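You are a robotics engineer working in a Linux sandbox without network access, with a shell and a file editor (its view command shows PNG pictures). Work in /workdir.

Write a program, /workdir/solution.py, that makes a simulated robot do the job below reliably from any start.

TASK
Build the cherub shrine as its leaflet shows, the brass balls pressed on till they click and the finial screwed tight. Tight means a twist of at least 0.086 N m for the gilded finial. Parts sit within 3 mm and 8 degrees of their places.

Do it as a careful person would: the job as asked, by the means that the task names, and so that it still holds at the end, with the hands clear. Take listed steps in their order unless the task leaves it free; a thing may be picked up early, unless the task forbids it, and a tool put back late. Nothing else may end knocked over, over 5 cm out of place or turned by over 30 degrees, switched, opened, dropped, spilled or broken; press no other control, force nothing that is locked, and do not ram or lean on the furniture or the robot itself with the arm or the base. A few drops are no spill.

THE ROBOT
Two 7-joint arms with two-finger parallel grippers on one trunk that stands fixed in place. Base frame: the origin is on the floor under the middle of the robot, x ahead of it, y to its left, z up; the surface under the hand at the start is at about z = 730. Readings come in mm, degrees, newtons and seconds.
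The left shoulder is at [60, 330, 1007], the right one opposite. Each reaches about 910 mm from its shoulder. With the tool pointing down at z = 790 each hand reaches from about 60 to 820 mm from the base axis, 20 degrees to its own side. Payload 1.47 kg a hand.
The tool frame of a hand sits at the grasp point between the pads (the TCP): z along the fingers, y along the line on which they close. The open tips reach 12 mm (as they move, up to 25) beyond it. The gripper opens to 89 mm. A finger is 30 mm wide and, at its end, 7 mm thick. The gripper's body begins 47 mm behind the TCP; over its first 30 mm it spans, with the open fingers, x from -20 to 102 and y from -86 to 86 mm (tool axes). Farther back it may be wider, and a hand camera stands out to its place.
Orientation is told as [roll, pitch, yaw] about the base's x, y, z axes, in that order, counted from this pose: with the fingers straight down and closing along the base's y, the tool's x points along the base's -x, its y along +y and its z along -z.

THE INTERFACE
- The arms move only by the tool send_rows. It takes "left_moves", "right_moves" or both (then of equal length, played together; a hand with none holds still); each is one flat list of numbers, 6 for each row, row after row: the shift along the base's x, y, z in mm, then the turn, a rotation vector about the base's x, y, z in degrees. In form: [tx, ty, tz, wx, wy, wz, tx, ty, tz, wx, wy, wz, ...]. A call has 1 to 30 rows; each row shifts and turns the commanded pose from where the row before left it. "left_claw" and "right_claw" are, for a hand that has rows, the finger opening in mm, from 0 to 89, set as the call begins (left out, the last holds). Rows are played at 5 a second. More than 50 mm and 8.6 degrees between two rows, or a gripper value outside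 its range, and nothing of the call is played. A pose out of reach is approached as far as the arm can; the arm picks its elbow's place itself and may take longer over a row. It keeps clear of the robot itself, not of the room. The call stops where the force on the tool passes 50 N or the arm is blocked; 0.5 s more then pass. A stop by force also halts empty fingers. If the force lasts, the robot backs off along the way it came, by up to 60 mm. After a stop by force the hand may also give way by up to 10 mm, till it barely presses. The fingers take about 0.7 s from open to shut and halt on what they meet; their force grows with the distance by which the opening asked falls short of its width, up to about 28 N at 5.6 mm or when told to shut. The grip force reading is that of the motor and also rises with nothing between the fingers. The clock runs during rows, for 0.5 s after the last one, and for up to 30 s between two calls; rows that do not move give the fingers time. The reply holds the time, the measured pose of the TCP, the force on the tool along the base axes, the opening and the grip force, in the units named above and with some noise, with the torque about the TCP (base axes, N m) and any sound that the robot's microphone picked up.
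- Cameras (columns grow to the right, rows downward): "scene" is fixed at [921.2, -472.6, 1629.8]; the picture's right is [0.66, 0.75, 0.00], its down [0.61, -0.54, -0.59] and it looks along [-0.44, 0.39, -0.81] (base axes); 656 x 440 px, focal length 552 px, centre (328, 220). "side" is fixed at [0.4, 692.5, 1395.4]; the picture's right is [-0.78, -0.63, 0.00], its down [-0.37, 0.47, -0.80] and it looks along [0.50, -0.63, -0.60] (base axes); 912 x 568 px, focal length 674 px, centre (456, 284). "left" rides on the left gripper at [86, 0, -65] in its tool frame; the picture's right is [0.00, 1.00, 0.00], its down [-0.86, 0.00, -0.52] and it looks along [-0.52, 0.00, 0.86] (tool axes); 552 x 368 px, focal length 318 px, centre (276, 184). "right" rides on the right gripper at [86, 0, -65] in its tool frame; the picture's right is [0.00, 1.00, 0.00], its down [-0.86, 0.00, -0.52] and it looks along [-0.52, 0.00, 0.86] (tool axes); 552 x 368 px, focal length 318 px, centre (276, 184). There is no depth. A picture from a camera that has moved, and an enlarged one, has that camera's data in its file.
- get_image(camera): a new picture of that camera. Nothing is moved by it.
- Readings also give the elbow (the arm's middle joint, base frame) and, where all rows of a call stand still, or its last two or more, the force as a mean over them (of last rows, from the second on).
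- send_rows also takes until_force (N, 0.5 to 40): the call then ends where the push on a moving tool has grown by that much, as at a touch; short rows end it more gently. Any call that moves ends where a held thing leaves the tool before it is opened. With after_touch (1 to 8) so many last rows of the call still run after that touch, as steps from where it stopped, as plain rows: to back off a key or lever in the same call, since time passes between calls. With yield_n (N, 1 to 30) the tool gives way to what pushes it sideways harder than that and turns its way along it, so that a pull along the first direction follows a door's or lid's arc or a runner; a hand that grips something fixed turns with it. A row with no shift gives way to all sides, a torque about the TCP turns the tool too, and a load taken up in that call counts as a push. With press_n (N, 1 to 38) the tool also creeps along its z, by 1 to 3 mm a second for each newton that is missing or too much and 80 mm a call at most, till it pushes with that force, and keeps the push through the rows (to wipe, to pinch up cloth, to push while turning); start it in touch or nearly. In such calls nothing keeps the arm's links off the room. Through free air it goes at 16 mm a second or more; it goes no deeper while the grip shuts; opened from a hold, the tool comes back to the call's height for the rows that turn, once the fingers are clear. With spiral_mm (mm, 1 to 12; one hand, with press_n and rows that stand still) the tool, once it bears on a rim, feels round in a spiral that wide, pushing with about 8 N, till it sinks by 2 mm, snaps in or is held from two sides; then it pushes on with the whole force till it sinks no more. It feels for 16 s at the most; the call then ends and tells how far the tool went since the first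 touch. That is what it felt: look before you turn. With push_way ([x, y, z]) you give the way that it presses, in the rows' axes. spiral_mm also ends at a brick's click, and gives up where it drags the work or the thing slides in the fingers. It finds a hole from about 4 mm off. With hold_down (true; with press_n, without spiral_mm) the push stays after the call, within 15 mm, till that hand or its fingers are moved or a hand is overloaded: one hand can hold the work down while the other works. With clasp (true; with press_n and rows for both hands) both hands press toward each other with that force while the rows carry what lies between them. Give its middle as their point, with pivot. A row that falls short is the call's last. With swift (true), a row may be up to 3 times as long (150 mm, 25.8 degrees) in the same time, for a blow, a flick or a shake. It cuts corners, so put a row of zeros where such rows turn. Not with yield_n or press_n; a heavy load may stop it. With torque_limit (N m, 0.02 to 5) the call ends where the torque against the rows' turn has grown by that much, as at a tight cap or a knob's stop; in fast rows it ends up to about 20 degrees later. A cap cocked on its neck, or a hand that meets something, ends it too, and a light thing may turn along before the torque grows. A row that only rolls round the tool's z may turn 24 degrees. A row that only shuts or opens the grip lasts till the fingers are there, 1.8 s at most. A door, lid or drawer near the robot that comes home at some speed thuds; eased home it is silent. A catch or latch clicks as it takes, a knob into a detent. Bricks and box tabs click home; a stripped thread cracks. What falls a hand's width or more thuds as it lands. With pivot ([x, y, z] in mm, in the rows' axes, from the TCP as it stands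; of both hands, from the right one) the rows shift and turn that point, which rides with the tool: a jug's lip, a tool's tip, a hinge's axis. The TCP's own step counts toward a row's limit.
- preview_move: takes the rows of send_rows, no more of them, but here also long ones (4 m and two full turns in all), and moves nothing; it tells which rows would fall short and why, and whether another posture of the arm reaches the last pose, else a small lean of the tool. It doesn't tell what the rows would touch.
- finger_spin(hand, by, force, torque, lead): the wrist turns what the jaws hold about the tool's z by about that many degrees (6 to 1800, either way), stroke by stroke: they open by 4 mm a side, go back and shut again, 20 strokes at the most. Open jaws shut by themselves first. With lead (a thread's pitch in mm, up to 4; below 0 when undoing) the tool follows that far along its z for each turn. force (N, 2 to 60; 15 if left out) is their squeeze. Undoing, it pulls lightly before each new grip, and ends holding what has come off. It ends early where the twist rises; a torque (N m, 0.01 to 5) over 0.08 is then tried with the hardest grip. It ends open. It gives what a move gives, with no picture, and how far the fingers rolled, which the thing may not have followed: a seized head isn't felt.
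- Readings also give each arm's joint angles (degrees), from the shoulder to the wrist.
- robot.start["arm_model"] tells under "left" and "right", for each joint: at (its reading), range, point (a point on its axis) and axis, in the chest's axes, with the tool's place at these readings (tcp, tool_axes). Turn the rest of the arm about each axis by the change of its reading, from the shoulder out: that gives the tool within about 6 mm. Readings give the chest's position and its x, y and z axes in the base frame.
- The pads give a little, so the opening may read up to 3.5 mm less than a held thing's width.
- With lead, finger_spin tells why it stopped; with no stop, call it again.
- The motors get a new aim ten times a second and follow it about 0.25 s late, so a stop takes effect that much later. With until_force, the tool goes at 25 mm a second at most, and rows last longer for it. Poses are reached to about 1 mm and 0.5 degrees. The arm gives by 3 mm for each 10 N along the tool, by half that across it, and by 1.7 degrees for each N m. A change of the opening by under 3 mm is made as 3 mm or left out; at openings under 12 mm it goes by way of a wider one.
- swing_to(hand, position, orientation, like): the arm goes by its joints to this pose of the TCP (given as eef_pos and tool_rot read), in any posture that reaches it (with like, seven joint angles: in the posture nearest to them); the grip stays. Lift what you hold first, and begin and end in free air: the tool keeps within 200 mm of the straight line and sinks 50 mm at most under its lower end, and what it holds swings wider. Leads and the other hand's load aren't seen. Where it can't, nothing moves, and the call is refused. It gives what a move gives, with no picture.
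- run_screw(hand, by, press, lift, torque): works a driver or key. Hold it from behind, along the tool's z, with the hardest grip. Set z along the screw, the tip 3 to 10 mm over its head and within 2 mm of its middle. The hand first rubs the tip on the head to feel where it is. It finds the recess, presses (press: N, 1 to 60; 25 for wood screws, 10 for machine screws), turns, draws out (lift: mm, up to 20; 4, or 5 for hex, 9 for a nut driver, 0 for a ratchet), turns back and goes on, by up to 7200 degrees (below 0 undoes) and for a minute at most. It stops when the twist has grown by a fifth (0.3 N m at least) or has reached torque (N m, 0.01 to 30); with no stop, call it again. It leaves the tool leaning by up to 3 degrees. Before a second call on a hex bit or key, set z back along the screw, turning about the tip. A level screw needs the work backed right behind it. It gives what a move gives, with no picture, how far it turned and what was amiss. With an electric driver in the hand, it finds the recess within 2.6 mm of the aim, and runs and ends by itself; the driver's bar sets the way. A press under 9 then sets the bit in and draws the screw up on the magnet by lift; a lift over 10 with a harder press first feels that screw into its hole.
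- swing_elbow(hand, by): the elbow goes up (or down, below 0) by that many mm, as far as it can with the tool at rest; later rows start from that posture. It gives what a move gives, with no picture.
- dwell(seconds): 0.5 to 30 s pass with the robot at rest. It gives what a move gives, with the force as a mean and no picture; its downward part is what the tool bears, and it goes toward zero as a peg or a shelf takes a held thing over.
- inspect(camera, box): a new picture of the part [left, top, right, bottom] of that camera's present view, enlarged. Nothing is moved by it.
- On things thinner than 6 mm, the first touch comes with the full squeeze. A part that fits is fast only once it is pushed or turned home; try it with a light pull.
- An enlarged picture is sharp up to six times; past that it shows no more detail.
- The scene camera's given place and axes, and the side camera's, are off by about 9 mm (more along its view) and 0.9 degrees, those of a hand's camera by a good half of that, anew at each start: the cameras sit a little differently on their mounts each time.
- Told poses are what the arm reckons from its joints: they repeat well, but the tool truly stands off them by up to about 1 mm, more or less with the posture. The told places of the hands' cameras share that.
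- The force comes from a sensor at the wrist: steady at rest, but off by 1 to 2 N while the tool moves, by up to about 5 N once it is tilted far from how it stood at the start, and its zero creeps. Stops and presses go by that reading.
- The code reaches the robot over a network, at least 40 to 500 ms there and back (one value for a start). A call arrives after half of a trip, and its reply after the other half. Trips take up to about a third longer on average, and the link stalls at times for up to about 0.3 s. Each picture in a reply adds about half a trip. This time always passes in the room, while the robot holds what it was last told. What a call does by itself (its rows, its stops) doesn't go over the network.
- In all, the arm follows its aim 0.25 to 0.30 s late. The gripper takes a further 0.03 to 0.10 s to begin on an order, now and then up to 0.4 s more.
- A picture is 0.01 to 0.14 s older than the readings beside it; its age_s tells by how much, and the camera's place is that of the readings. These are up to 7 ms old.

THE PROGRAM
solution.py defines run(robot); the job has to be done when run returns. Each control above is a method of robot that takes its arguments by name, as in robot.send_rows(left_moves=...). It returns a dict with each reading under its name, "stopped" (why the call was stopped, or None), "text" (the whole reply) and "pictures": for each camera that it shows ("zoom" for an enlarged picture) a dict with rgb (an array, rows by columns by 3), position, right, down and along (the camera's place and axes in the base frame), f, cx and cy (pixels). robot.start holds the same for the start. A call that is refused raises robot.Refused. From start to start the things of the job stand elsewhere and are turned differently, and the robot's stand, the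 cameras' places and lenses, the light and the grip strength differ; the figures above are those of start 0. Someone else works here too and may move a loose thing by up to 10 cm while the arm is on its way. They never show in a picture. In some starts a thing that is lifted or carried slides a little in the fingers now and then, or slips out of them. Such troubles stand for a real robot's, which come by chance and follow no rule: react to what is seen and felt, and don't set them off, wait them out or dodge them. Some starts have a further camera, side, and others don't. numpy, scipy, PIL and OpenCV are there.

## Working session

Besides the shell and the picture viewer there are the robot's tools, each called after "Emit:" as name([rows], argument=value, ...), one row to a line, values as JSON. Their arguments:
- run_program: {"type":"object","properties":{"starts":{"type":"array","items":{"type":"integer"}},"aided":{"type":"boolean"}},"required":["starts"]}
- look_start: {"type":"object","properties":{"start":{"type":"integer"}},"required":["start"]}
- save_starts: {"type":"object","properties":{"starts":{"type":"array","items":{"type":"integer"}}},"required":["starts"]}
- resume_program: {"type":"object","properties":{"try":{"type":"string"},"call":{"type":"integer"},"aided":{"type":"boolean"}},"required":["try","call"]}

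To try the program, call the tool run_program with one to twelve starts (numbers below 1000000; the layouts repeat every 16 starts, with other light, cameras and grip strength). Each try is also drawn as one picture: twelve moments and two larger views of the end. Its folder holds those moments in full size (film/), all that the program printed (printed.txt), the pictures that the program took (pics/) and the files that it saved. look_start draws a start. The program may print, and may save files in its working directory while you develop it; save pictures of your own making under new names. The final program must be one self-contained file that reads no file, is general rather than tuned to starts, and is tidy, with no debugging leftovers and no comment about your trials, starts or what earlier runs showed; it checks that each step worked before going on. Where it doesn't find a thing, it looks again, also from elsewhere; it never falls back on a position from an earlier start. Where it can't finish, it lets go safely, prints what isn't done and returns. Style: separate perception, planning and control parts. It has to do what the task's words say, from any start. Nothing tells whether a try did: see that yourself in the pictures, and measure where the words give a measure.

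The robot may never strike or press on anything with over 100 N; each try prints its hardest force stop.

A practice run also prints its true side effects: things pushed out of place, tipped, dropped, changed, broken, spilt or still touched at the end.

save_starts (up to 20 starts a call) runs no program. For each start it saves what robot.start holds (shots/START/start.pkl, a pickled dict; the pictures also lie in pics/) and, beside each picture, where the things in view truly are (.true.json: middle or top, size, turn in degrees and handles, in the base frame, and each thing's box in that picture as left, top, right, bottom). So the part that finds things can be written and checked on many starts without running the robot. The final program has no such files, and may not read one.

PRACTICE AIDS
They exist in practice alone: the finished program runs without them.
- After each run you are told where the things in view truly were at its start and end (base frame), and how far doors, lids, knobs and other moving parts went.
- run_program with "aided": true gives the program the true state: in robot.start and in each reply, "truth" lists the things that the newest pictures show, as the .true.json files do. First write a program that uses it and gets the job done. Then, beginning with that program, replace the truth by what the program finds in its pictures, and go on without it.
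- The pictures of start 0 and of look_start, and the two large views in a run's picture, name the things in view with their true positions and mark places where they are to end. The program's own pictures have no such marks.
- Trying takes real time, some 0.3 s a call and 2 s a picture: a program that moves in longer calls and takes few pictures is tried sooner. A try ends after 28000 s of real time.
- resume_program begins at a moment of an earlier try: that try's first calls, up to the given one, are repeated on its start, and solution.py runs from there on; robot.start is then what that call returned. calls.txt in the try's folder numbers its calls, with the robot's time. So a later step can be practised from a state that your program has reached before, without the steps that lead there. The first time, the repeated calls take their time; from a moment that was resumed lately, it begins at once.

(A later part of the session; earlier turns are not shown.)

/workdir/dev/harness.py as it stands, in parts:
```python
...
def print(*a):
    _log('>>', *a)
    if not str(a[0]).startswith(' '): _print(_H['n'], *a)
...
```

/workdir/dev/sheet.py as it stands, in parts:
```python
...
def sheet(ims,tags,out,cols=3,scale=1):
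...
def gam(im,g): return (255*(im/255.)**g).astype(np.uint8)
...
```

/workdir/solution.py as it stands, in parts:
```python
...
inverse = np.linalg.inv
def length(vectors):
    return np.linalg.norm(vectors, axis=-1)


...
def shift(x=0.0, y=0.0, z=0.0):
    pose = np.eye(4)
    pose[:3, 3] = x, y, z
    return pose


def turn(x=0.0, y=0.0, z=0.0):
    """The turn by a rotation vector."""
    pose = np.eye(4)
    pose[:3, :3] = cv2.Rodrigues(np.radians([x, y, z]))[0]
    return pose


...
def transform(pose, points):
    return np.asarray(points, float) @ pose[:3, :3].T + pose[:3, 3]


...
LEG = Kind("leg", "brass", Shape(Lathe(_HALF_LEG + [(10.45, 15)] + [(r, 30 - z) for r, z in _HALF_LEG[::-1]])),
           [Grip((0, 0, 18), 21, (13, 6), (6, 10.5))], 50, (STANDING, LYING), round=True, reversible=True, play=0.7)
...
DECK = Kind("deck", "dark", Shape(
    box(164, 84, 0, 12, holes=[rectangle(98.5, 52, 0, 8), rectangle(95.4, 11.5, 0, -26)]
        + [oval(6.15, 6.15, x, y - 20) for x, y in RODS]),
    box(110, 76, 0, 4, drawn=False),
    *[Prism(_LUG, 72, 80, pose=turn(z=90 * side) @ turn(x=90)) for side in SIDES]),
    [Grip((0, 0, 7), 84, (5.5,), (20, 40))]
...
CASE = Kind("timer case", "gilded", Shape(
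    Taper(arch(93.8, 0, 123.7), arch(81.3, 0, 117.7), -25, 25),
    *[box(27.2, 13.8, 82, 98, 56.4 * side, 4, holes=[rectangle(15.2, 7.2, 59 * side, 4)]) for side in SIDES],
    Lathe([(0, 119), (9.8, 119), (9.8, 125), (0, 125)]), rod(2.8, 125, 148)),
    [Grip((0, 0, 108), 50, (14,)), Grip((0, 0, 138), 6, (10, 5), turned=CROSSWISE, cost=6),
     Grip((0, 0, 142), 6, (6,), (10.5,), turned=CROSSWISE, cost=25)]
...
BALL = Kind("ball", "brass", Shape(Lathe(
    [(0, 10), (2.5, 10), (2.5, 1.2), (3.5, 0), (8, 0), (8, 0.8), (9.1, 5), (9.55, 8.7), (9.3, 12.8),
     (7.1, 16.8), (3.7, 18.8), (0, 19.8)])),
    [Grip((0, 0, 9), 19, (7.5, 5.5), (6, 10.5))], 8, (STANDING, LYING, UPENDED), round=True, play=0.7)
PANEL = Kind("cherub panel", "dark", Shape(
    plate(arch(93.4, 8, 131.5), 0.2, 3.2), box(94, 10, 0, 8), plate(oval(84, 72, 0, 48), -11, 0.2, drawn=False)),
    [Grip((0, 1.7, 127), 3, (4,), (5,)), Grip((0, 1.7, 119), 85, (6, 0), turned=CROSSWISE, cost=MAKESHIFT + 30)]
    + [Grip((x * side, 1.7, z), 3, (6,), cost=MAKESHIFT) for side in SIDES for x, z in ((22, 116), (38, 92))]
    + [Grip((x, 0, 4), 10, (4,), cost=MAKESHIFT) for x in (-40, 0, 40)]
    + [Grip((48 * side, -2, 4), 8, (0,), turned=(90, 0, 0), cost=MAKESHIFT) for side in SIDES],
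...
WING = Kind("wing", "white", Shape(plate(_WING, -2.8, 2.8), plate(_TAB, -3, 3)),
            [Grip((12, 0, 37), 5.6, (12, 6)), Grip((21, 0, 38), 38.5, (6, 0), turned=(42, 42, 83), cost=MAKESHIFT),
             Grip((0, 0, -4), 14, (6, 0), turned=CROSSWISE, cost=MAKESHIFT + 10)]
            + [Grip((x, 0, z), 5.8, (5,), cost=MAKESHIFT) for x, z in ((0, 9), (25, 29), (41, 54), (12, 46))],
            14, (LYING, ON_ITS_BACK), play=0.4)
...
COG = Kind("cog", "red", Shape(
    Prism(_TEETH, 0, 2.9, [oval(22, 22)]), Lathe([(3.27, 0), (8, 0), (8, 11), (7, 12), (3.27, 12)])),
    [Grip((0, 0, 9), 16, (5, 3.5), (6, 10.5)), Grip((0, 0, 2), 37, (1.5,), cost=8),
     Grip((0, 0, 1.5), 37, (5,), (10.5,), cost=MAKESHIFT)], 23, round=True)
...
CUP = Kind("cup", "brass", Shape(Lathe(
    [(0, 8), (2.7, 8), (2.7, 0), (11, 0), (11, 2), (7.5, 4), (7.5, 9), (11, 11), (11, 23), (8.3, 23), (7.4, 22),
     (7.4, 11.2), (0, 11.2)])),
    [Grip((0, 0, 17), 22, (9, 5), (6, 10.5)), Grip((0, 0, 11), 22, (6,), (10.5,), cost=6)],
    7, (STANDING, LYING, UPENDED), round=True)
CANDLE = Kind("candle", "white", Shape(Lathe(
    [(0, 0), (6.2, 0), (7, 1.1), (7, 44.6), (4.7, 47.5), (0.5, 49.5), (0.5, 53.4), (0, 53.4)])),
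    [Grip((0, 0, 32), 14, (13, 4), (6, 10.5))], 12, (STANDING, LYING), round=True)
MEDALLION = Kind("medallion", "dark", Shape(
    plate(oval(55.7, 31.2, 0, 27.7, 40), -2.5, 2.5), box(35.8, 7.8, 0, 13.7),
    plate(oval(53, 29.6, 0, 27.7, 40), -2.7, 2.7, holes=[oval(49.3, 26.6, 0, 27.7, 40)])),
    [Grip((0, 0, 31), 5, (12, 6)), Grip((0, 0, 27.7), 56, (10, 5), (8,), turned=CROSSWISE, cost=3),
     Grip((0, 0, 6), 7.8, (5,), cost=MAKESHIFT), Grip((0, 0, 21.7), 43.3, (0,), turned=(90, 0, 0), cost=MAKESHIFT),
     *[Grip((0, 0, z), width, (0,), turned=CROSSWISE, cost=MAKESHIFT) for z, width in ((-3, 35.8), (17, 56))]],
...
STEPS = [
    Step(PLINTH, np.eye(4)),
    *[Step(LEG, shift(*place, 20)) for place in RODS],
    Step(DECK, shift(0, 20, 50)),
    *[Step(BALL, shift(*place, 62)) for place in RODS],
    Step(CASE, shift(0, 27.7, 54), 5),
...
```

Emit:
run_program(starts=[146,147,148,149,150,151,152,153,154,155])

```text
start 146: the program ran to its end; ended at 1213 s after 682 calls; force stops 0; side effects: none; picture: runs/065_start146/film.png
truly, at the start (base frame, mm): black plinth middle [475.0, -100.0, 777.0], turned -90.0 degrees; turned leg middle [342.0, -36.0, 757.0], turned -154.0 degrees; turned leg middle [429.0, 247.0, 757.0], turned -162.0 degrees; turned leg middle [289.0, -44.0, 757.0], turned 175.0 degrees; turned leg middle [309.0, 305.0, 740.0], turned -7.0 degrees; black deck middle [324.0, 97.0, 757.0], turned 175.0 degrees; gilded timer case middle [599.0, 206.0, 816.0], turned 100.0 degrees; cherub panel middle [567.0, -400.0, 807.0], turned -90.0 degrees; resin wing middle [560.0, -272.0, 775.0], turned -90.0 degrees; candle cup middle [448.0, -504.0, 742.0], turned 99.0 degrees; little candle middle [333.0, -378.0, 766.0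], turned -18.0 degrees; resin wing middle [490.0, -272.0, 775.0], turned -90.0 degrees; candle cup middle [629.0, -446.0, 742.0], turned 32.0 degrees; little candle middle [341.0, -101.0, 766.0], turned 8.0 degrees; halo cog middle [354.0, 244.0, 748.0], turned 175.0 degrees; oval medallion middle [490.0, -390.0, 764.0], turned -90.0 degrees
truly, at the end (base frame, mm): black plinth middle [473.0, -99.0, 777.0], turned -89.0 degrees; turned leg middle [463.0, -29.0, 777.0], turned -4.0 degrees; turned leg middle [524.0, -168.0, 777.0], turned 138.0 degrees; turned leg middle [523.0, -28.0, 777.0], turned 40.0 degrees; turned leg middle [464.0, -168.0, 777.0], turned 72.0 degrees; black deck middle [493.0, -98.0, 807.0], turned -89.0 degrees; gilded timer case middle [501.0, -97.0, 870.0], turned -90.0 degrees; cherub panel middle [464.0, -98.0, 861.0], turned -89.0 degrees; resin wing middle [505.0, -11.0, 913.0], turned 90.0 degrees; candle cup middle [425.0, -33.0, 773.0], turned 45.0 degrees; little candle middle [426.0, -164.0, 797.0], turned 161.0 degrees; resin wing middle [505.0, -184.0, 913.0], turned -90.0 degrees; candle cup middle [426.0, -165.0, 773.0], turned -178.0 degrees; little candle middle [424.0, -33.0, 797.0], turned -97.0 degrees; halo cog middle [501.0, -97.0, 927.0], turned 84.0 degrees; oval medallion middle [421.0, -99.0, 775.0], turned -89.0 degrees
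Step 8: the ball slipped out of the fingers.
The shrine is built.

start 147: the program ran to its end; ended at 1514 s after 724 calls; force stops 0; side effects: none; picture: runs/065_start147/film.png
truly, at the start (base frame, mm): black plinth middle [575.0, 50.0, 777.0], turned -90.0 degrees; turned leg middle [400.0, 467.0, 740.0], turned 177.0 degrees; turned leg middle [404.0, 361.0, 757.0], turned -43.0 degrees; turned leg middle [346.0, 110.0, 740.0], turned 89.0 degrees; turned leg middle [376.0, 201.0, 757.0], turned 137.0 degrees; black deck middle [495.0, 417.0, 757.0], turned -88.0 degrees; gilded timer case middle [815.0, 352.0, 755.0], turned 79.0 degrees; cherub panel middle [667.0, -250.0, 807.0], turned -90.0 degrees; resin wing middle [660.0, -122.0, 775.0], turned -90.0 degrees; candle cup middle [481.0, -220.0, 753.0], turned -33.0 degrees; little candle middle [416.0, -200.0, 766.0], turned 165.0 degrees; resin wing middle [590.0, -122.0, 775.0], turned -90.0 degrees; candle cup middle [466.0, -349.0, 742.0], turned 28.0 degrees; little candle middle [647.0, -354.0, 737.0], turned -180.0 degrees; halo cog middle [376.0, 281.0, 748.0], turned -108.0 degrees; oval medallion middle [590.0, -240.0, 764.0], turned -90.0 degrees
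truly, at the end (base frame, mm): black plinth middle [575.0, 50.0, 777.0], turned -90.0 degrees; turned leg middle [565.0, 120.0, 777.0], turned 48.0 degrees; turned leg middle [625.0, 120.0, 777.0], turned 153.0 degrees; turned leg middle [565.0, -20.0, 777.0], turned 35.0 degrees; turned leg middle [625.0, -20.0, 777.0], turned 92.0 degrees; black deck middle [594.0, 51.0, 807.0], turned -90.0 degrees; gilded timer case middle [602.0, 51.0, 870.0], turned -91.0 degrees; cherub panel middle [565.0, 51.0, 861.0], turned -90.0 degrees; resin wing middle [605.0, -35.0, 913.0], turned -91.0 degrees; candle cup middle [527.0, 117.0, 773.0], turned -33.0 degrees; little candle middle [526.0, 117.0, 797.0], turned 74.0 degrees; resin wing middle [607.0, 137.0, 913.0], turned 89.0 degrees; candle cup middle [527.0, -15.0, 773.0], turned -32.0 degrees; little candle middle [527.0, -15.0, 797.0], turned 104.0 degrees; halo cog middle [602.0, 52.0, 927.0], turned 162.0 degrees; oval medallion middle [523.0, 51.0, 775.0], turned -90.0 degrees
The shrine is built.

start 148: the program ran to its end; ended at 1155 s after 695 calls; force stops 0; side effects: none; picture: runs/065_start148/film.png
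truly, at the start (base frame, mm): black plinth middle [620.0, -19.0, 777.0], turned -169.0 degrees; turned leg middle [656.0, 394.0, 741.0], turned 3.0 degrees; turned leg middle [443.0, 237.0, 740.0], turned 90.0 degrees; turned leg middle [601.0, 159.0, 757.0], turned -171.0 degrees; turned leg middle [477.0, 282.0, 757.0], turned 1.0 degrees; black deck middle [591.0, 299.0, 757.0], turned -8.0 degrees; gilded timer case middle [738.0, 199.0, 816.0], turned -1.0 degrees; cherub panel middle [767.0, -300.0, 807.0], turned -90.0 degrees; resin wing middle [760.0, -172.0, 775.0], turned -90.0 degrees; candle cup middle [798.0, -175.0, 753.0], turned -127.0 degrees; little candle middle [630.0, -206.0, 766.0], turned -23.0 degrees; resin wing middle [690.0, -172.0, 775.0], turned -90.0 degrees; candle cup middle [549.0, -411.0, 742.0], turned 100.0 degrees; little candle middle [510.0, -195.0, 766.0], turned 80.0 degrees; halo cog middle [790.0, 90.0, 748.0], turned 83.0 degrees; oval medallion middle [690.0, -290.0, 764.0], turned -90.0 degrees
truly, at the end (base frame, mm): black plinth middle [620.0, -19.0, 777.0], turned -169.0 degrees; turned leg middle [687.0, 5.0, 777.0], turned -48.0 degrees; turned leg middle [550.0, -23.0, 777.0], turned -13.0 degrees; turned leg middle [699.0, -54.0, 777.0], turned -141.0 degrees; turned leg middle [561.0, -81.0, 777.0], turned -89.0 degrees; black deck middle [624.0, -38.0, 807.0], turned -168.0 degrees; gilded timer case middle [626.0, -46.0, 870.0], turned -169.0 degrees; cherub panel middle [618.0, -9.0, 861.0], turned -168.0 degrees; resin wing middle [542.0, -67.0, 913.0], turned -169.0 degrees; candle cup middle [546.0, 16.0, 773.0], turned -173.0 degrees; little candle middle [546.0, 16.0, 797.0], turned 113.0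 degrees; resin wing middle [711.0, -33.0, 913.0], turned 11.0 degrees; candle cup middle [676.0, 41.0, 773.0], turned -20.0 degrees; little candle middle [676.0, 41.0, 797.0], turned -115.0 degrees; halo cog middle [626.0, -46.0, 927.0], turned 24.0 degrees; oval medallion middle [610.0, 33.0, 775.0], turned -169.0 degrees
Step 9: the fingers missed the ball.
The shrine is built.

start 149: the program ran to its end; ended at 1449 s after 687 calls; force stops 0; side effects: none; picture: runs/065_start149/film.png
truly, at the start (base frame, mm): black plinth middle [606.0, 28.0, 777.0], turned -10.0 degrees; turned leg middle [703.0, 243.0, 757.0], turned -168.0 degrees; turned leg middle [696.0, 197.0, 757.0], turned -44.0 degrees; turned leg middle [450.0, 99.0, 757.0], turned 73.0 degrees; turned leg middle [397.0, 408.0, 757.0], turned 30.0 degrees; black deck middle [513.0, 308.0, 757.0], turned -15.0 degrees; gilded timer case middle [591.0, 540.0, 755.0], turned -174.0 degrees; cherub panel middle [667.0, -250.0, 807.0], turned -90.0 degrees; resin wing middle [660.0, -122.0, 775.0], turned -90.0 degrees; candle cup middle [418.0, -37.0, 753.0], turned 135.0 degrees; little candle middle [558.0, -82.0, 766.0], turned 56.0 degrees; resin wing middle [590.0, -122.0, 775.0], turned -90.0 degrees; candle cup middle [426.0, 35.0, 753.0], turned -63.0 degrees; little candle middle [602.0, -293.0, 766.0], turned 7.0 degrees; halo cog middle [377.0, 177.0, 748.0], turned 85.0 degrees; oval medallion middle [590.0, -240.0, 764.0], turned -90.0 degrees
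truly, at the end (base frame, mm): black plinth middle [607.0, 27.0, 777.0], turned -10.0 degrees; turned leg middle [685.0, 64.0, 777.0], turned 131.0 degrees; turned leg middle [547.0, 89.0, 777.0], turned -148.0 degrees; turned leg middle [536.0, 29.0, 777.0], turned -3.0 degrees; turned leg middle [674.0, 5.0, 777.0], turned 31.0 degrees; black deck middle [610.0, 47.0, 807.0], turned -10.0 degrees; gilded timer case middle [612.0, 55.0, 870.0], turned -10.0 degrees; cherub panel middle [606.0, 18.0, 861.0], turned -9.0 degrees; resin wing middle [528.0, 73.0, 913.0], turned 170.0 degrees; candle cup middle [533.0, -9.0, 773.0], turned 31.0 degrees; little candle middle [533.0, -9.0, 797.0], turned 56.0 degrees; resin wing middle [698.0, 44.0, 913.0], turned -10.0 degrees; candle cup middle [663.0, -31.0, 773.0], turned 87.0 degrees; little candle middle [663.0, -31.0, 797.0], turned -54.0 degrees; halo cog middle [612.0, 54.0, 927.0], turned -170.0 degrees; oval medallion middle [597.0, -24.0, 775.0], turned -10.0 degrees
Step 8: the fingers missed the ball.
The shrine is built.

start 150: the program ran to its end; ended at 1155 s after 665 calls; force stops 0; side effects: none; picture: runs/065_start150/film.png
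truly, at the start (base frame, mm): black plinth middle [525.0, -48.0, 777.0], turned -91.0 degrees; turned leg middle [333.0, 286.0, 757.0], turned 115.0 degrees; turned leg middle [558.0, 356.0, 740.0], turned 177.0 degrees; turned leg middle [347.0, 239.0, 757.0], turned 64.0 degrees; turned leg middle [374.0, -33.0, 757.0], turned 125.0 degrees; black deck middle [483.0, 178.0, 757.0], turned -91.0 degrees; gilded timer case middle [592.0, 182.0, 816.0], turned -107.0 degrees; cherub panel middle [613.0, -349.0, 807.0], turned -91.0 degrees; resin wing middle [608.0, -221.0, 775.0], turned -91.0 degrees; candle cup middle [411.0, -294.0, 753.0], turned -134.0 degrees; little candle middle [626.0, -98.0, 766.0], turned 28.0 degrees; resin wing middle [538.0, -220.0, 775.0], turned -91.0 degrees; candle cup middle [410.0, -219.0, 753.0], turned -13.0 degrees; little candle middle [574.0, -167.0, 766.0], turned 63.0 degrees; halo cog middle [476.0, 315.0, 748.0], turned -142.0 degrees; oval medallion middle [536.0, -338.0, 764.0], turned -91.0 degrees
truly, at the end (base frame, mm): black plinth middle [524.0, -46.0, 777.0], turned -91.0 degrees; turned leg middle [575.0, 24.0, 777.0], turned 25.0 degrees; turned leg middle [513.0, -116.0, 777.0], turned -63.0 degrees; turned leg middle [574.0, -117.0, 777.0], turned -27.0 degrees; turned leg middle [515.0, 24.0, 777.0], turned -25.0 degrees; black deck middle [544.0, -46.0, 807.0], turned -90.0 degrees; gilded timer case middle [552.0, -46.0, 870.0], turned -91.0 degrees; cherub panel middle [515.0, -46.0, 861.0], turned -90.0 degrees; resin wing middle [557.0, 40.0, 913.0], turned 89.0 degrees; candle cup middle [477.0, 20.0, 773.0], turned -148.0 degrees; little candle middle [478.0, 21.0, 797.0], turned 178.0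 degrees; resin wing middle [554.0, -132.0, 913.0], turned -91.0 degrees; candle cup middle [475.0, -112.0, 773.0], turned 91.0 degrees; little candle middle [476.0, -111.0, 797.0], turned -27.0 degrees; halo cog middle [552.0, -45.0, 927.0], turned -98.0 degrees; oval medallion middle [472.0, -46.0, 775.0], turned -91.0 degrees
Step 15: the finial isn't where it was.
The shrine is built.

start 151: the program ran to its end; ended at 1305 s after 674 calls; force stops 0; side effects: none; picture: runs/065_start151/film.png
truly, at the start (base frame, mm): black plinth middle [475.0, -50.0, 777.0], turned -90.0 degrees; turned leg middle [330.0, 239.0, 757.0], turned 88.0 degrees; turned leg middle [564.0, 105.0, 757.0], turned 173.0 degrees; turned leg middle [496.0, 349.0, 740.0], turned -6.0 degrees; turned leg middle [297.0, 96.0, 757.0], turned 22.0 degrees; black deck middle [430.0, 175.0, 757.0], turned -90.0 degrees; gilded timer case middle [573.0, 281.0, 816.0], turned -73.0 degrees; cherub panel middle [567.0, -350.0, 807.0], turned -90.0 degrees; resin wing middle [560.0, -222.0, 775.0], turned -90.0 degrees; candle cup middle [541.0, -451.0, 742.0], turned -177.0 degrees; little candle middle [345.0, -238.0, 766.0], turned 34.0 degrees; resin wing middle [490.0, -222.0, 775.0], turned -90.0 degrees; candle cup middle [368.0, -434.0, 742.0], turned -140.0 degrees; little candle middle [438.0, -453.0, 737.0], turned 0.0 degrees; halo cog middle [590.0, -22.0, 748.0], turned -173.0 degrees; oval medallion middle [490.0, -340.0, 764.0], turned -90.0 degrees
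truly, at the end (base frame, mm): black plinth middle [472.0, -51.0, 777.0], turned -90.0 degrees; turned leg middle [521.0, 20.0, 777.0], turned -122.0 degrees; turned leg middle [523.0, -121.0, 777.0], turned 113.0 degrees; turned leg middle [463.0, -121.0, 777.0], turned -18.0 degrees; turned leg middle [462.0, 19.0, 777.0], turned 52.0 degrees; black deck middle [492.0, -51.0, 807.0], turned -89.0 degrees; gilded timer case middle [500.0, -50.0, 870.0], turned -90.0 degrees; cherub panel middle [463.0, -51.0, 861.0], turned -89.0 degrees; resin wing middle [504.0, 36.0, 913.0], turned 90.0 degrees; candle cup middle [423.0, 15.0, 773.0], turned 108.0 degrees; little candle middle [423.0, 14.0, 797.0], turned 169.0 degrees; resin wing middle [505.0, -137.0, 913.0], turned -90.0 degrees; candle cup middle [425.0, -117.0, 773.0], turned 85.0 degrees; little candle middle [424.0, -118.0, 797.0], turned 75.0 degrees; halo cog middle [500.0, -50.0, 927.0], turned -39.0 degrees; oval medallion middle [420.0, -51.0, 775.0], turned -90.0 degrees
The shrine is built.

start 152: the program ran to its end; ended at 1284 s after 769 calls; force stops 0; side effects: none; picture: runs/065_start152/film.png
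truly, at the start (base frame, mm): black plinth middle [472.0, 100.0, 777.0], turned -89.0 degrees; turned leg middle [313.0, 464.0, 757.0], turned 88.0 degrees; turned leg middle [368.0, 147.0, 757.0], turned -175.0 degrees; turned leg middle [274.0, 177.0, 757.0], turned 131.0 degrees; turned leg middle [281.0, 108.0, 757.0], turned 108.0 degrees; black deck middle [424.0, 324.0, 757.0], turned -89.0 degrees; gilded timer case middle [556.0, 434.0, 816.0], turned 31.0 degrees; cherub panel middle [567.0, -199.0, 807.0], turned -89.0 degrees; resin wing middle [559.0, -71.0, 775.0], turned -89.0 degrees; candle cup middle [337.0, -301.0, 741.0], turned 178.0 degrees; little candle middle [302.0, -35.0, 766.0], turned 171.0 degrees; resin wing middle [489.0, -72.0, 775.0], turned -89.0 degrees; candle cup middle [357.0, -92.0, 753.0], turned -6.0 degrees; little candle middle [334.0, -198.0, 766.0], turned 20.0 degrees; halo cog middle [508.0, 236.0, 748.0], turned -166.0 degrees; oval medallion middle [490.0, -190.0, 764.0], turned -89.0 degrees
truly, at the end (base frame, mm): black plinth middle [470.0, 101.0, 777.0], turned -89.0 degrees; turned leg middle [461.0, 31.0, 777.0], turned -62.0 degrees; turned leg middle [459.0, 171.0, 777.0], turned 125.0 degrees; turned leg middle [519.0, 172.0, 777.0], turned -168.0 degrees; turned leg middle [521.0, 32.0, 777.0], turned 79.0 degrees; black deck middle [490.0, 102.0, 807.0], turned -89.0 degrees; gilded timer case middle [498.0, 102.0, 870.0], turned -90.0 degrees; cherub panel middle [461.0, 101.0, 861.0], turned -89.0 degrees; resin wing middle [502.0, 189.0, 913.0], turned 90.0 degrees; candle cup middle [423.0, 35.0, 773.0], turned -169.0 degrees; little candle middle [422.0, 167.0, 797.0], turned -53.0 degrees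; resin wing middle [503.0, 16.0, 913.0], turned -90.0 degrees; candle cup middle [422.0, 167.0, 773.0], turned -156.0 degrees; little candle middle [423.0, 35.0, 797.0], turned -115.0 degrees; halo cog middle [498.0, 103.0, 927.0], turned 89.0 degrees; oval medallion middle [418.0, 101.0, 775.0], turned -89.0 degrees
Step 20: the medallion doesn't go into its seat.
The shrine is built.

start 153: the program ran to its end; ended at 1142 s after 646 calls; force stops 0; side effects: none; picture: runs/065_start153/film.png
truly, at the start (base frame, mm): black plinth middle [475.0, 100.0, 777.0], turned -90.0 degrees; turned leg middle [287.0, 330.0, 757.0], turned 112.0 degrees; turned leg middle [588.0, 251.0, 757.0], turned 100.0 degrees; turned leg middle [374.0, 138.0, 757.0], turned 167.0 degrees; turned leg middle [303.0, 282.0, 757.0], turned -13.0 degrees; black deck middle [430.0, 325.0, 757.0], turned -90.0 degrees; gilded timer case middle [592.0, 445.0, 816.0], turned 135.0 degrees; cherub panel middle [567.0, -200.0, 807.0], turned -90.0 degrees; resin wing middle [560.0, -72.0, 775.0], turned -90.0 degrees; candle cup middle [302.0, -75.0, 753.0], turned -76.0 degrees; little candle middle [586.0, -27.0, 766.0], turned -40.0 degrees; resin wing middle [490.0, -72.0, 775.0], turned -90.0 degrees; candle cup middle [331.0, -208.0, 753.0], turned -112.0 degrees; little candle middle [540.0, -291.0, 754.0], turned 121.0 degrees; halo cog middle [532.0, 322.0, 748.0], turned 119.0 degrees; oval medallion middle [490.0, -190.0, 764.0], turned -90.0 degrees
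truly, at the end (base frame, mm): black plinth middle [475.0, 102.0, 777.0], turned -90.0 degrees; turned leg middle [465.0, 32.0, 777.0], turned -127.0 degrees; turned leg middle [524.0, 172.0, 777.0], turned -19.0 degrees; turned leg middle [464.0, 172.0, 777.0], turned 77.0 degrees; turned leg middle [525.0, 32.0, 777.0], turned -44.0 degrees; black deck middle [494.0, 102.0, 807.0], turned -90.0 degrees; gilded timer case middle [502.0, 103.0, 870.0], turned -90.0 degrees; cherub panel middle [465.0, 102.0, 861.0], turned -90.0 degrees; resin wing middle [506.0, 189.0, 913.0], turned 90.0 degrees; candle cup middle [427.0, 168.0, 773.0], turned 74.0 degrees; little candle middle [428.0, 35.0, 797.0], turned -174.0 degrees; resin wing middle [506.0, 16.0, 913.0], turned -90.0 degrees; candle cup middle [427.0, 35.0, 773.0], turned -6.0 degrees; halo cog middle [502.0, 102.0, 927.0], turned 13.0 degrees; oval medallion middle [422.0, 101.0, 775.0], turned -90.0 degrees; brass ball middle [524.0, 172.0, 815.0], turned 146.0 degrees
The shrine is built.

start 154: the program ran to its end; ended at 1339 s after 670 calls; force stops 0; side effects: none; picture: runs/065_start154/film.png
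truly, at the start (base frame, mm): black plinth middle [478.0, 3.0, 777.0], turned -89.0 degrees; turned leg middle [358.0, 223.0, 757.0], turned -79.0 degrees; turned leg middle [355.0, 51.0, 757.0], turned -64.0 degrees; turned leg middle [636.0, 138.0, 757.0], turned -80.0 degrees; turned leg middle [440.0, 342.0, 757.0], turned 12.0 degrees; black deck middle [480.0, 225.0, 757.0], turned -90.0 degrees; gilded timer case middle [579.0, 489.0, 755.0], turned 179.0 degrees; cherub panel middle [617.0, -300.0, 807.0], turned -90.0 degrees; resin wing middle [610.0, -172.0, 775.0], turned -90.0 degrees; candle cup middle [502.0, -172.0, 753.0], turned -95.0 degrees; little candle middle [378.0, -97.0, 766.0], turned -50.0 degrees; resin wing middle [540.0, -172.0, 775.0], turned -90.0 degrees; candle cup middle [644.0, -211.0, 753.0], turned 81.0 degrees; little candle middle [570.0, -290.0, 766.0], turned -105.0 degrees; halo cog middle [590.0, 160.0, 748.0], turned -90.0 degrees; oval medallion middle [540.0, -290.0, 764.0], turned -90.0 degrees
truly, at the end (base frame, mm): black plinth middle [476.0, 5.0, 777.0], turned -89.0 degrees; turned leg middle [468.0, -66.0, 777.0], turned -123.0 degrees; turned leg middle [525.0, 76.0, 777.0], turned -139.0 degrees; turned leg middle [527.0, -64.0, 777.0], turned -66.0 degrees; turned leg middle [465.0, 74.0, 777.0], turned -17.0 degrees; black deck middle [496.0, 5.0, 807.0], turned -89.0 degrees; gilded timer case middle [505.0, 5.0, 870.0], turned -89.0 degrees; cherub panel middle [468.0, 4.0, 861.0], turned -88.0 degrees; resin wing middle [506.0, 91.0, 913.0], turned 91.0 degrees; candle cup middle [430.0, -62.0, 773.0], turned 100.0 degrees; little candle middle [427.0, 70.0, 797.0], turned 42.0 degrees; resin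 wing middle [510.0, -81.0, 913.0], turned -89.0 degrees; candle cup middle [427.0, 70.0, 773.0], turned 140.0 degrees; little candle middle [430.0, -62.0, 797.0], turned 75.0 degrees; halo cog middle [505.0, 5.0, 927.0], turned 165.0 degrees; oval medallion middle [424.0, 4.0, 775.0], turned -89.0 degrees
The shrine is built.

start 155: the program ran to its end; ended at 1128 s after 640 calls; force stops 0; side effects: none; picture: runs/065_start155/film.png
truly, at the start (base frame, mm): black plinth middle [475.0, 100.0, 777.0], turned -90.0 degrees; turned leg middle [385.0, 435.0, 757.0], turned -176.0 degrees; turned leg middle [237.0, 340.0, 740.0], turned -90.0 degrees; turned leg middle [242.0, 248.0, 740.0], turned 88.0 degrees; turned leg middle [239.0, 389.0, 740.0], turned 91.0 degrees; black deck middle [430.0, 325.0, 757.0], turned -90.0 degrees; gilded timer case middle [598.0, 467.0, 816.0], turned 172.0 degrees; cherub panel middle [567.0, -200.0, 807.0], turned -90.0 degrees; resin wing middle [560.0, -72.0, 775.0], turned -90.0 degrees; candle cup middle [301.0, -103.0, 753.0], turned -31.0 degrees; little candle middle [582.0, 41.0, 766.0], turned -28.0 degrees; resin wing middle [490.0, -72.0, 775.0], turned -90.0 degrees; candle cup middle [307.0, -234.0, 753.0], turned -174.0 degrees; little candle middle [452.0, -293.0, 754.0], turned -83.0 degrees; halo cog middle [562.0, 260.0, 748.0], turned -94.0 degrees; oval medallion middle [490.0, -190.0, 764.0], turned -90.0 degrees
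truly, at the end (base frame, mm): black plinth middle [474.0, 100.0, 777.0], turned -90.0 degrees; turned leg middle [524.0, 170.0, 777.0], turned 152.0 degrees; turned leg middle [464.0, 30.0, 777.0], turned 87.0 degrees; turned leg middle [524.0, 31.0, 777.0], turned -109.0 degrees; turned leg middle [464.0, 171.0, 777.0], turned 162.0 degrees; black deck middle [494.0, 101.0, 807.0], turned -90.0 degrees; gilded timer case middle [502.0, 100.0, 870.0], turned -91.0 degrees; cherub panel middle [464.0, 101.0, 861.0], turned -89.0 degrees; resin wing middle [505.0, 186.0, 913.0], turned 89.0 degrees; candle cup middle [425.0, 35.0, 773.0], turned 103.0 degrees; little candle middle [425.0, 35.0, 797.0], turned 137.0 degrees; resin wing middle [505.0, 14.0, 913.0], turned -91.0 degrees; candle cup middle [426.0, 167.0, 773.0], turned -174.0 degrees; little candle middle [426.0, 167.0, 797.0], turned -172.0 degrees; halo cog middle [502.0, 100.0, 927.0], turned 85.0 degrees; oval medallion middle [422.0, 101.0, 775.0], turned -90.0 degrees
The shrine is built.
```

```bash
cd /workdir; md5sum solution.py bak/final_065.py runs/065_start146/solution.py; cd dev; cat > /tmp/x.py <<'E'
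from lib import *
R={146:((473,-99,-89),dict(LEG=[(463,-29,777),(524,-168,777),(523,-28,777),(464,-168,777)],DECK=[(493,-98,807)],CASE=[(501,-97,870)],PANEL=[(464,-98,861)],WING=[(505,-11,913),(505,-184,913)],CUP=[(425,-33,773),(426,-165,773)],CANDLE=[(426,-164,797),(424,-33,797)],COG=[(501,-97,927)],MEDALLION=[(421,-99,775)])),
147:((575,50,-90),dict(LEG=[(565,120,777),(625,120,777),(565,-20,777),(625,-20,777)],DECK=[(594,51,807)],CASE=[(602,51,870)],PANEL=[(565,51,861)],WING=[(605,-35,913),(607,137,913)],CUP=[(527,117,773),(527,-15,773)],CANDLE=[(526,117,797),(527,-15,797)],COG=[(602,52,927)],MEDALLION=[(523,51,775)])),
148:((620,-19,-169),dict(LEG=[(687,5,777),(550,-23,777),(699,-54,777),(561,-81,777)],DECK=[(624,-38,807)],CASE=[(626,-46,870)],PANEL=[(618,-9,861)],WING=[(542,-67,913),(711,-33,913)],CUP=[(546,16,773),(676,41,773)],CANDLE=[(546,16,797),(676,41,797)],COG=[(626,-46,927)],MEDALLION=[(610,33,775)])),
149:((607,27,-10),dict(LEG=[(685,64,777),(547,89,777),(536,29,777),(674,5,777)],DECK=[(610,47,807)],CASE=[(612,55,870)],PANEL=[(606,18,861)],WING=[(528,73,913),(698,44,913)],CUP=[(533,-9,773),(663,-31,773)],CANDLE=[(533,-9,797),(663,-31,797)],COG=[(612,54,927)],MEDALLION=[(597,-24,775)])),
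150:((524,-46,-91),dict(LEG=[(575,24,777),(513,-116,777),(574,-117,777),(515,24,777)],DECK=[(544,-46,807)],CASE=[(552,-46,870)],PANEL=[(515,-46,861)],WING=[(557,40,913),(554,-132,913)],CUP=[(477,20,773),(475,-112,773)],CANDLE=[(478,21,797),(476,-111,797)],COG=[(552,-45,927)],MEDALLION=[(472,-46,775)])),
151:((472,-51,-90),dict(LEG=[(521,20,777),(523,-121,777),(463,-121,777),(462,19,777)],DECK=[(492,-51,807)],CASE=[(500,-50,870)],PANEL=[(463,-51,861)],WING=[(504,36,913),(505,-137,913)],CUP=[(423,15,773),(425,-117,773)],CANDLE=[(423,14,797),(424,-118,797)],COG=[(500,-50,927)],MEDALLION=[(420,-51,775)])),
152:((470,101,-89),dict(LEG=[(461,31,777),(459,171,777),(519,172,777),(521,32,777)],DECK=[(490,102,807)],CASE=[(498,102,870)],PANEL=[(461,101,861)],WING=[(502,189,913),(503,16,913)],CUP=[(423,35,773),(422,167,773)],CANDLE=[(422,167,797),(423,35,797)],COG=[(498,103,927)],MEDALLION=[(418,101,775)])),
153:((475,102,-90),dict(LEG=[(465,32,777),(524,172,777),(464,172,777),(525,32,777)],DECK=[(494,102,807)],CASE=[(502,103,870)],PANEL=[(465,102,861)],WING=[(506,189,913),(506,16,913)],CUP=[(427,168,773),(427,35,773)],CANDLE=[(428,35,797)],COG=[(502,102,927)],MEDALLION=[(422,101,775)],BALL=[(524,172,815)])),
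154:((476,5,-89),dict(LEG=[(468,-66,777),(525,76,777),(527,-64,777),(465,74,777)],DECK=[(496,5,807)],CASE=[(505,5,870)],PANEL=[(468,4,861)],WING=[(506,91,913),(510,-81,913)],CUP=[(430,-62,773),(427,70,773)],CANDLE=[(427,70,797),(430,-62,797)],COG=[(505,5,927)],MEDALLION=[(424,4,775)])),
155:((474,100,-90),dict(LEG=[(524,170,777),(464,30,777),(524,31,777),(464,171,777)],DECK=[(494,101,807)],CASE=[(502,100,870)],PANEL=[(464,101,861)],WING=[(505,186,913),(505,14,913)],CUP=[(425,35,773),(426,167,773)],CANDLE=[(425,35,797),(426,167,797)],COG=[(502,100,927)],MEDALLION=[(422,101,775)]))}
for s,(P,parts) in R.items():
    T=shift(P[0],P[1],742)@turn(z=P[2]); worst=(0,'')
    for n,ps in parts.items():
        k=globals()[n]
        goals=[np.array([sx*86,31.7]) for sx in (-1,1)] if n=='WING' else [transform(st.seat,k.shape.middle)[:2] for st in STEPS if st.kind is k]
        for p in ps:
            l=transform(inverse(T),np.array(p,float))[:2]; worst=max(worst,(round(float(min(length(l-g) for g in goals)),1),n))
    print(s,worst)
ims=[cv2.imread(f'/workdir/runs/065_start{s}/film.png')[600:1000,0:640,::-1] for s in R]
rows=[np.hstack(ims[i:i+2]) for i in range(0,10,2)]
cv2.imwrite('/tmp/e1.png',np.vstack(rows)[...,::-1])
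last=[sorted(glob.glob(f'/workdir/runs/065_start{s}/pics/*.png'),key=lambda f:int(os.path.basename(f).split('_')[0])) for s in R]
sheet([gam(cv2.imread([f for f in fs if 'zoom' not in f][-1])[...,::-1],.55) for fs in last],[str(s) for s in R],'/tmp/e2.png',3,1)
E
python3 - < /tmp/x.py
```

```text
a1199ae2247df22b10ae405c6e1238e9  solution.py
a1199ae2247df22b10ae405c6e1238e9  bak/final_065.py
a1199ae2247df22b10ae405c6e1238e9  runs/065_start146/solution.py
146 (2.3, 'WING')
147 (2.1, 'COG')
148 (1.5, 'PANEL')
149 (1.1, 'WING')
150 (1.5, 'COG')
151 (1.4, 'LEG')
152 (2.3, 'WING')
153 (1.4, 'CANDLE')
154 (1.4, 'COG')
155 (1.6, 'PANEL')
```

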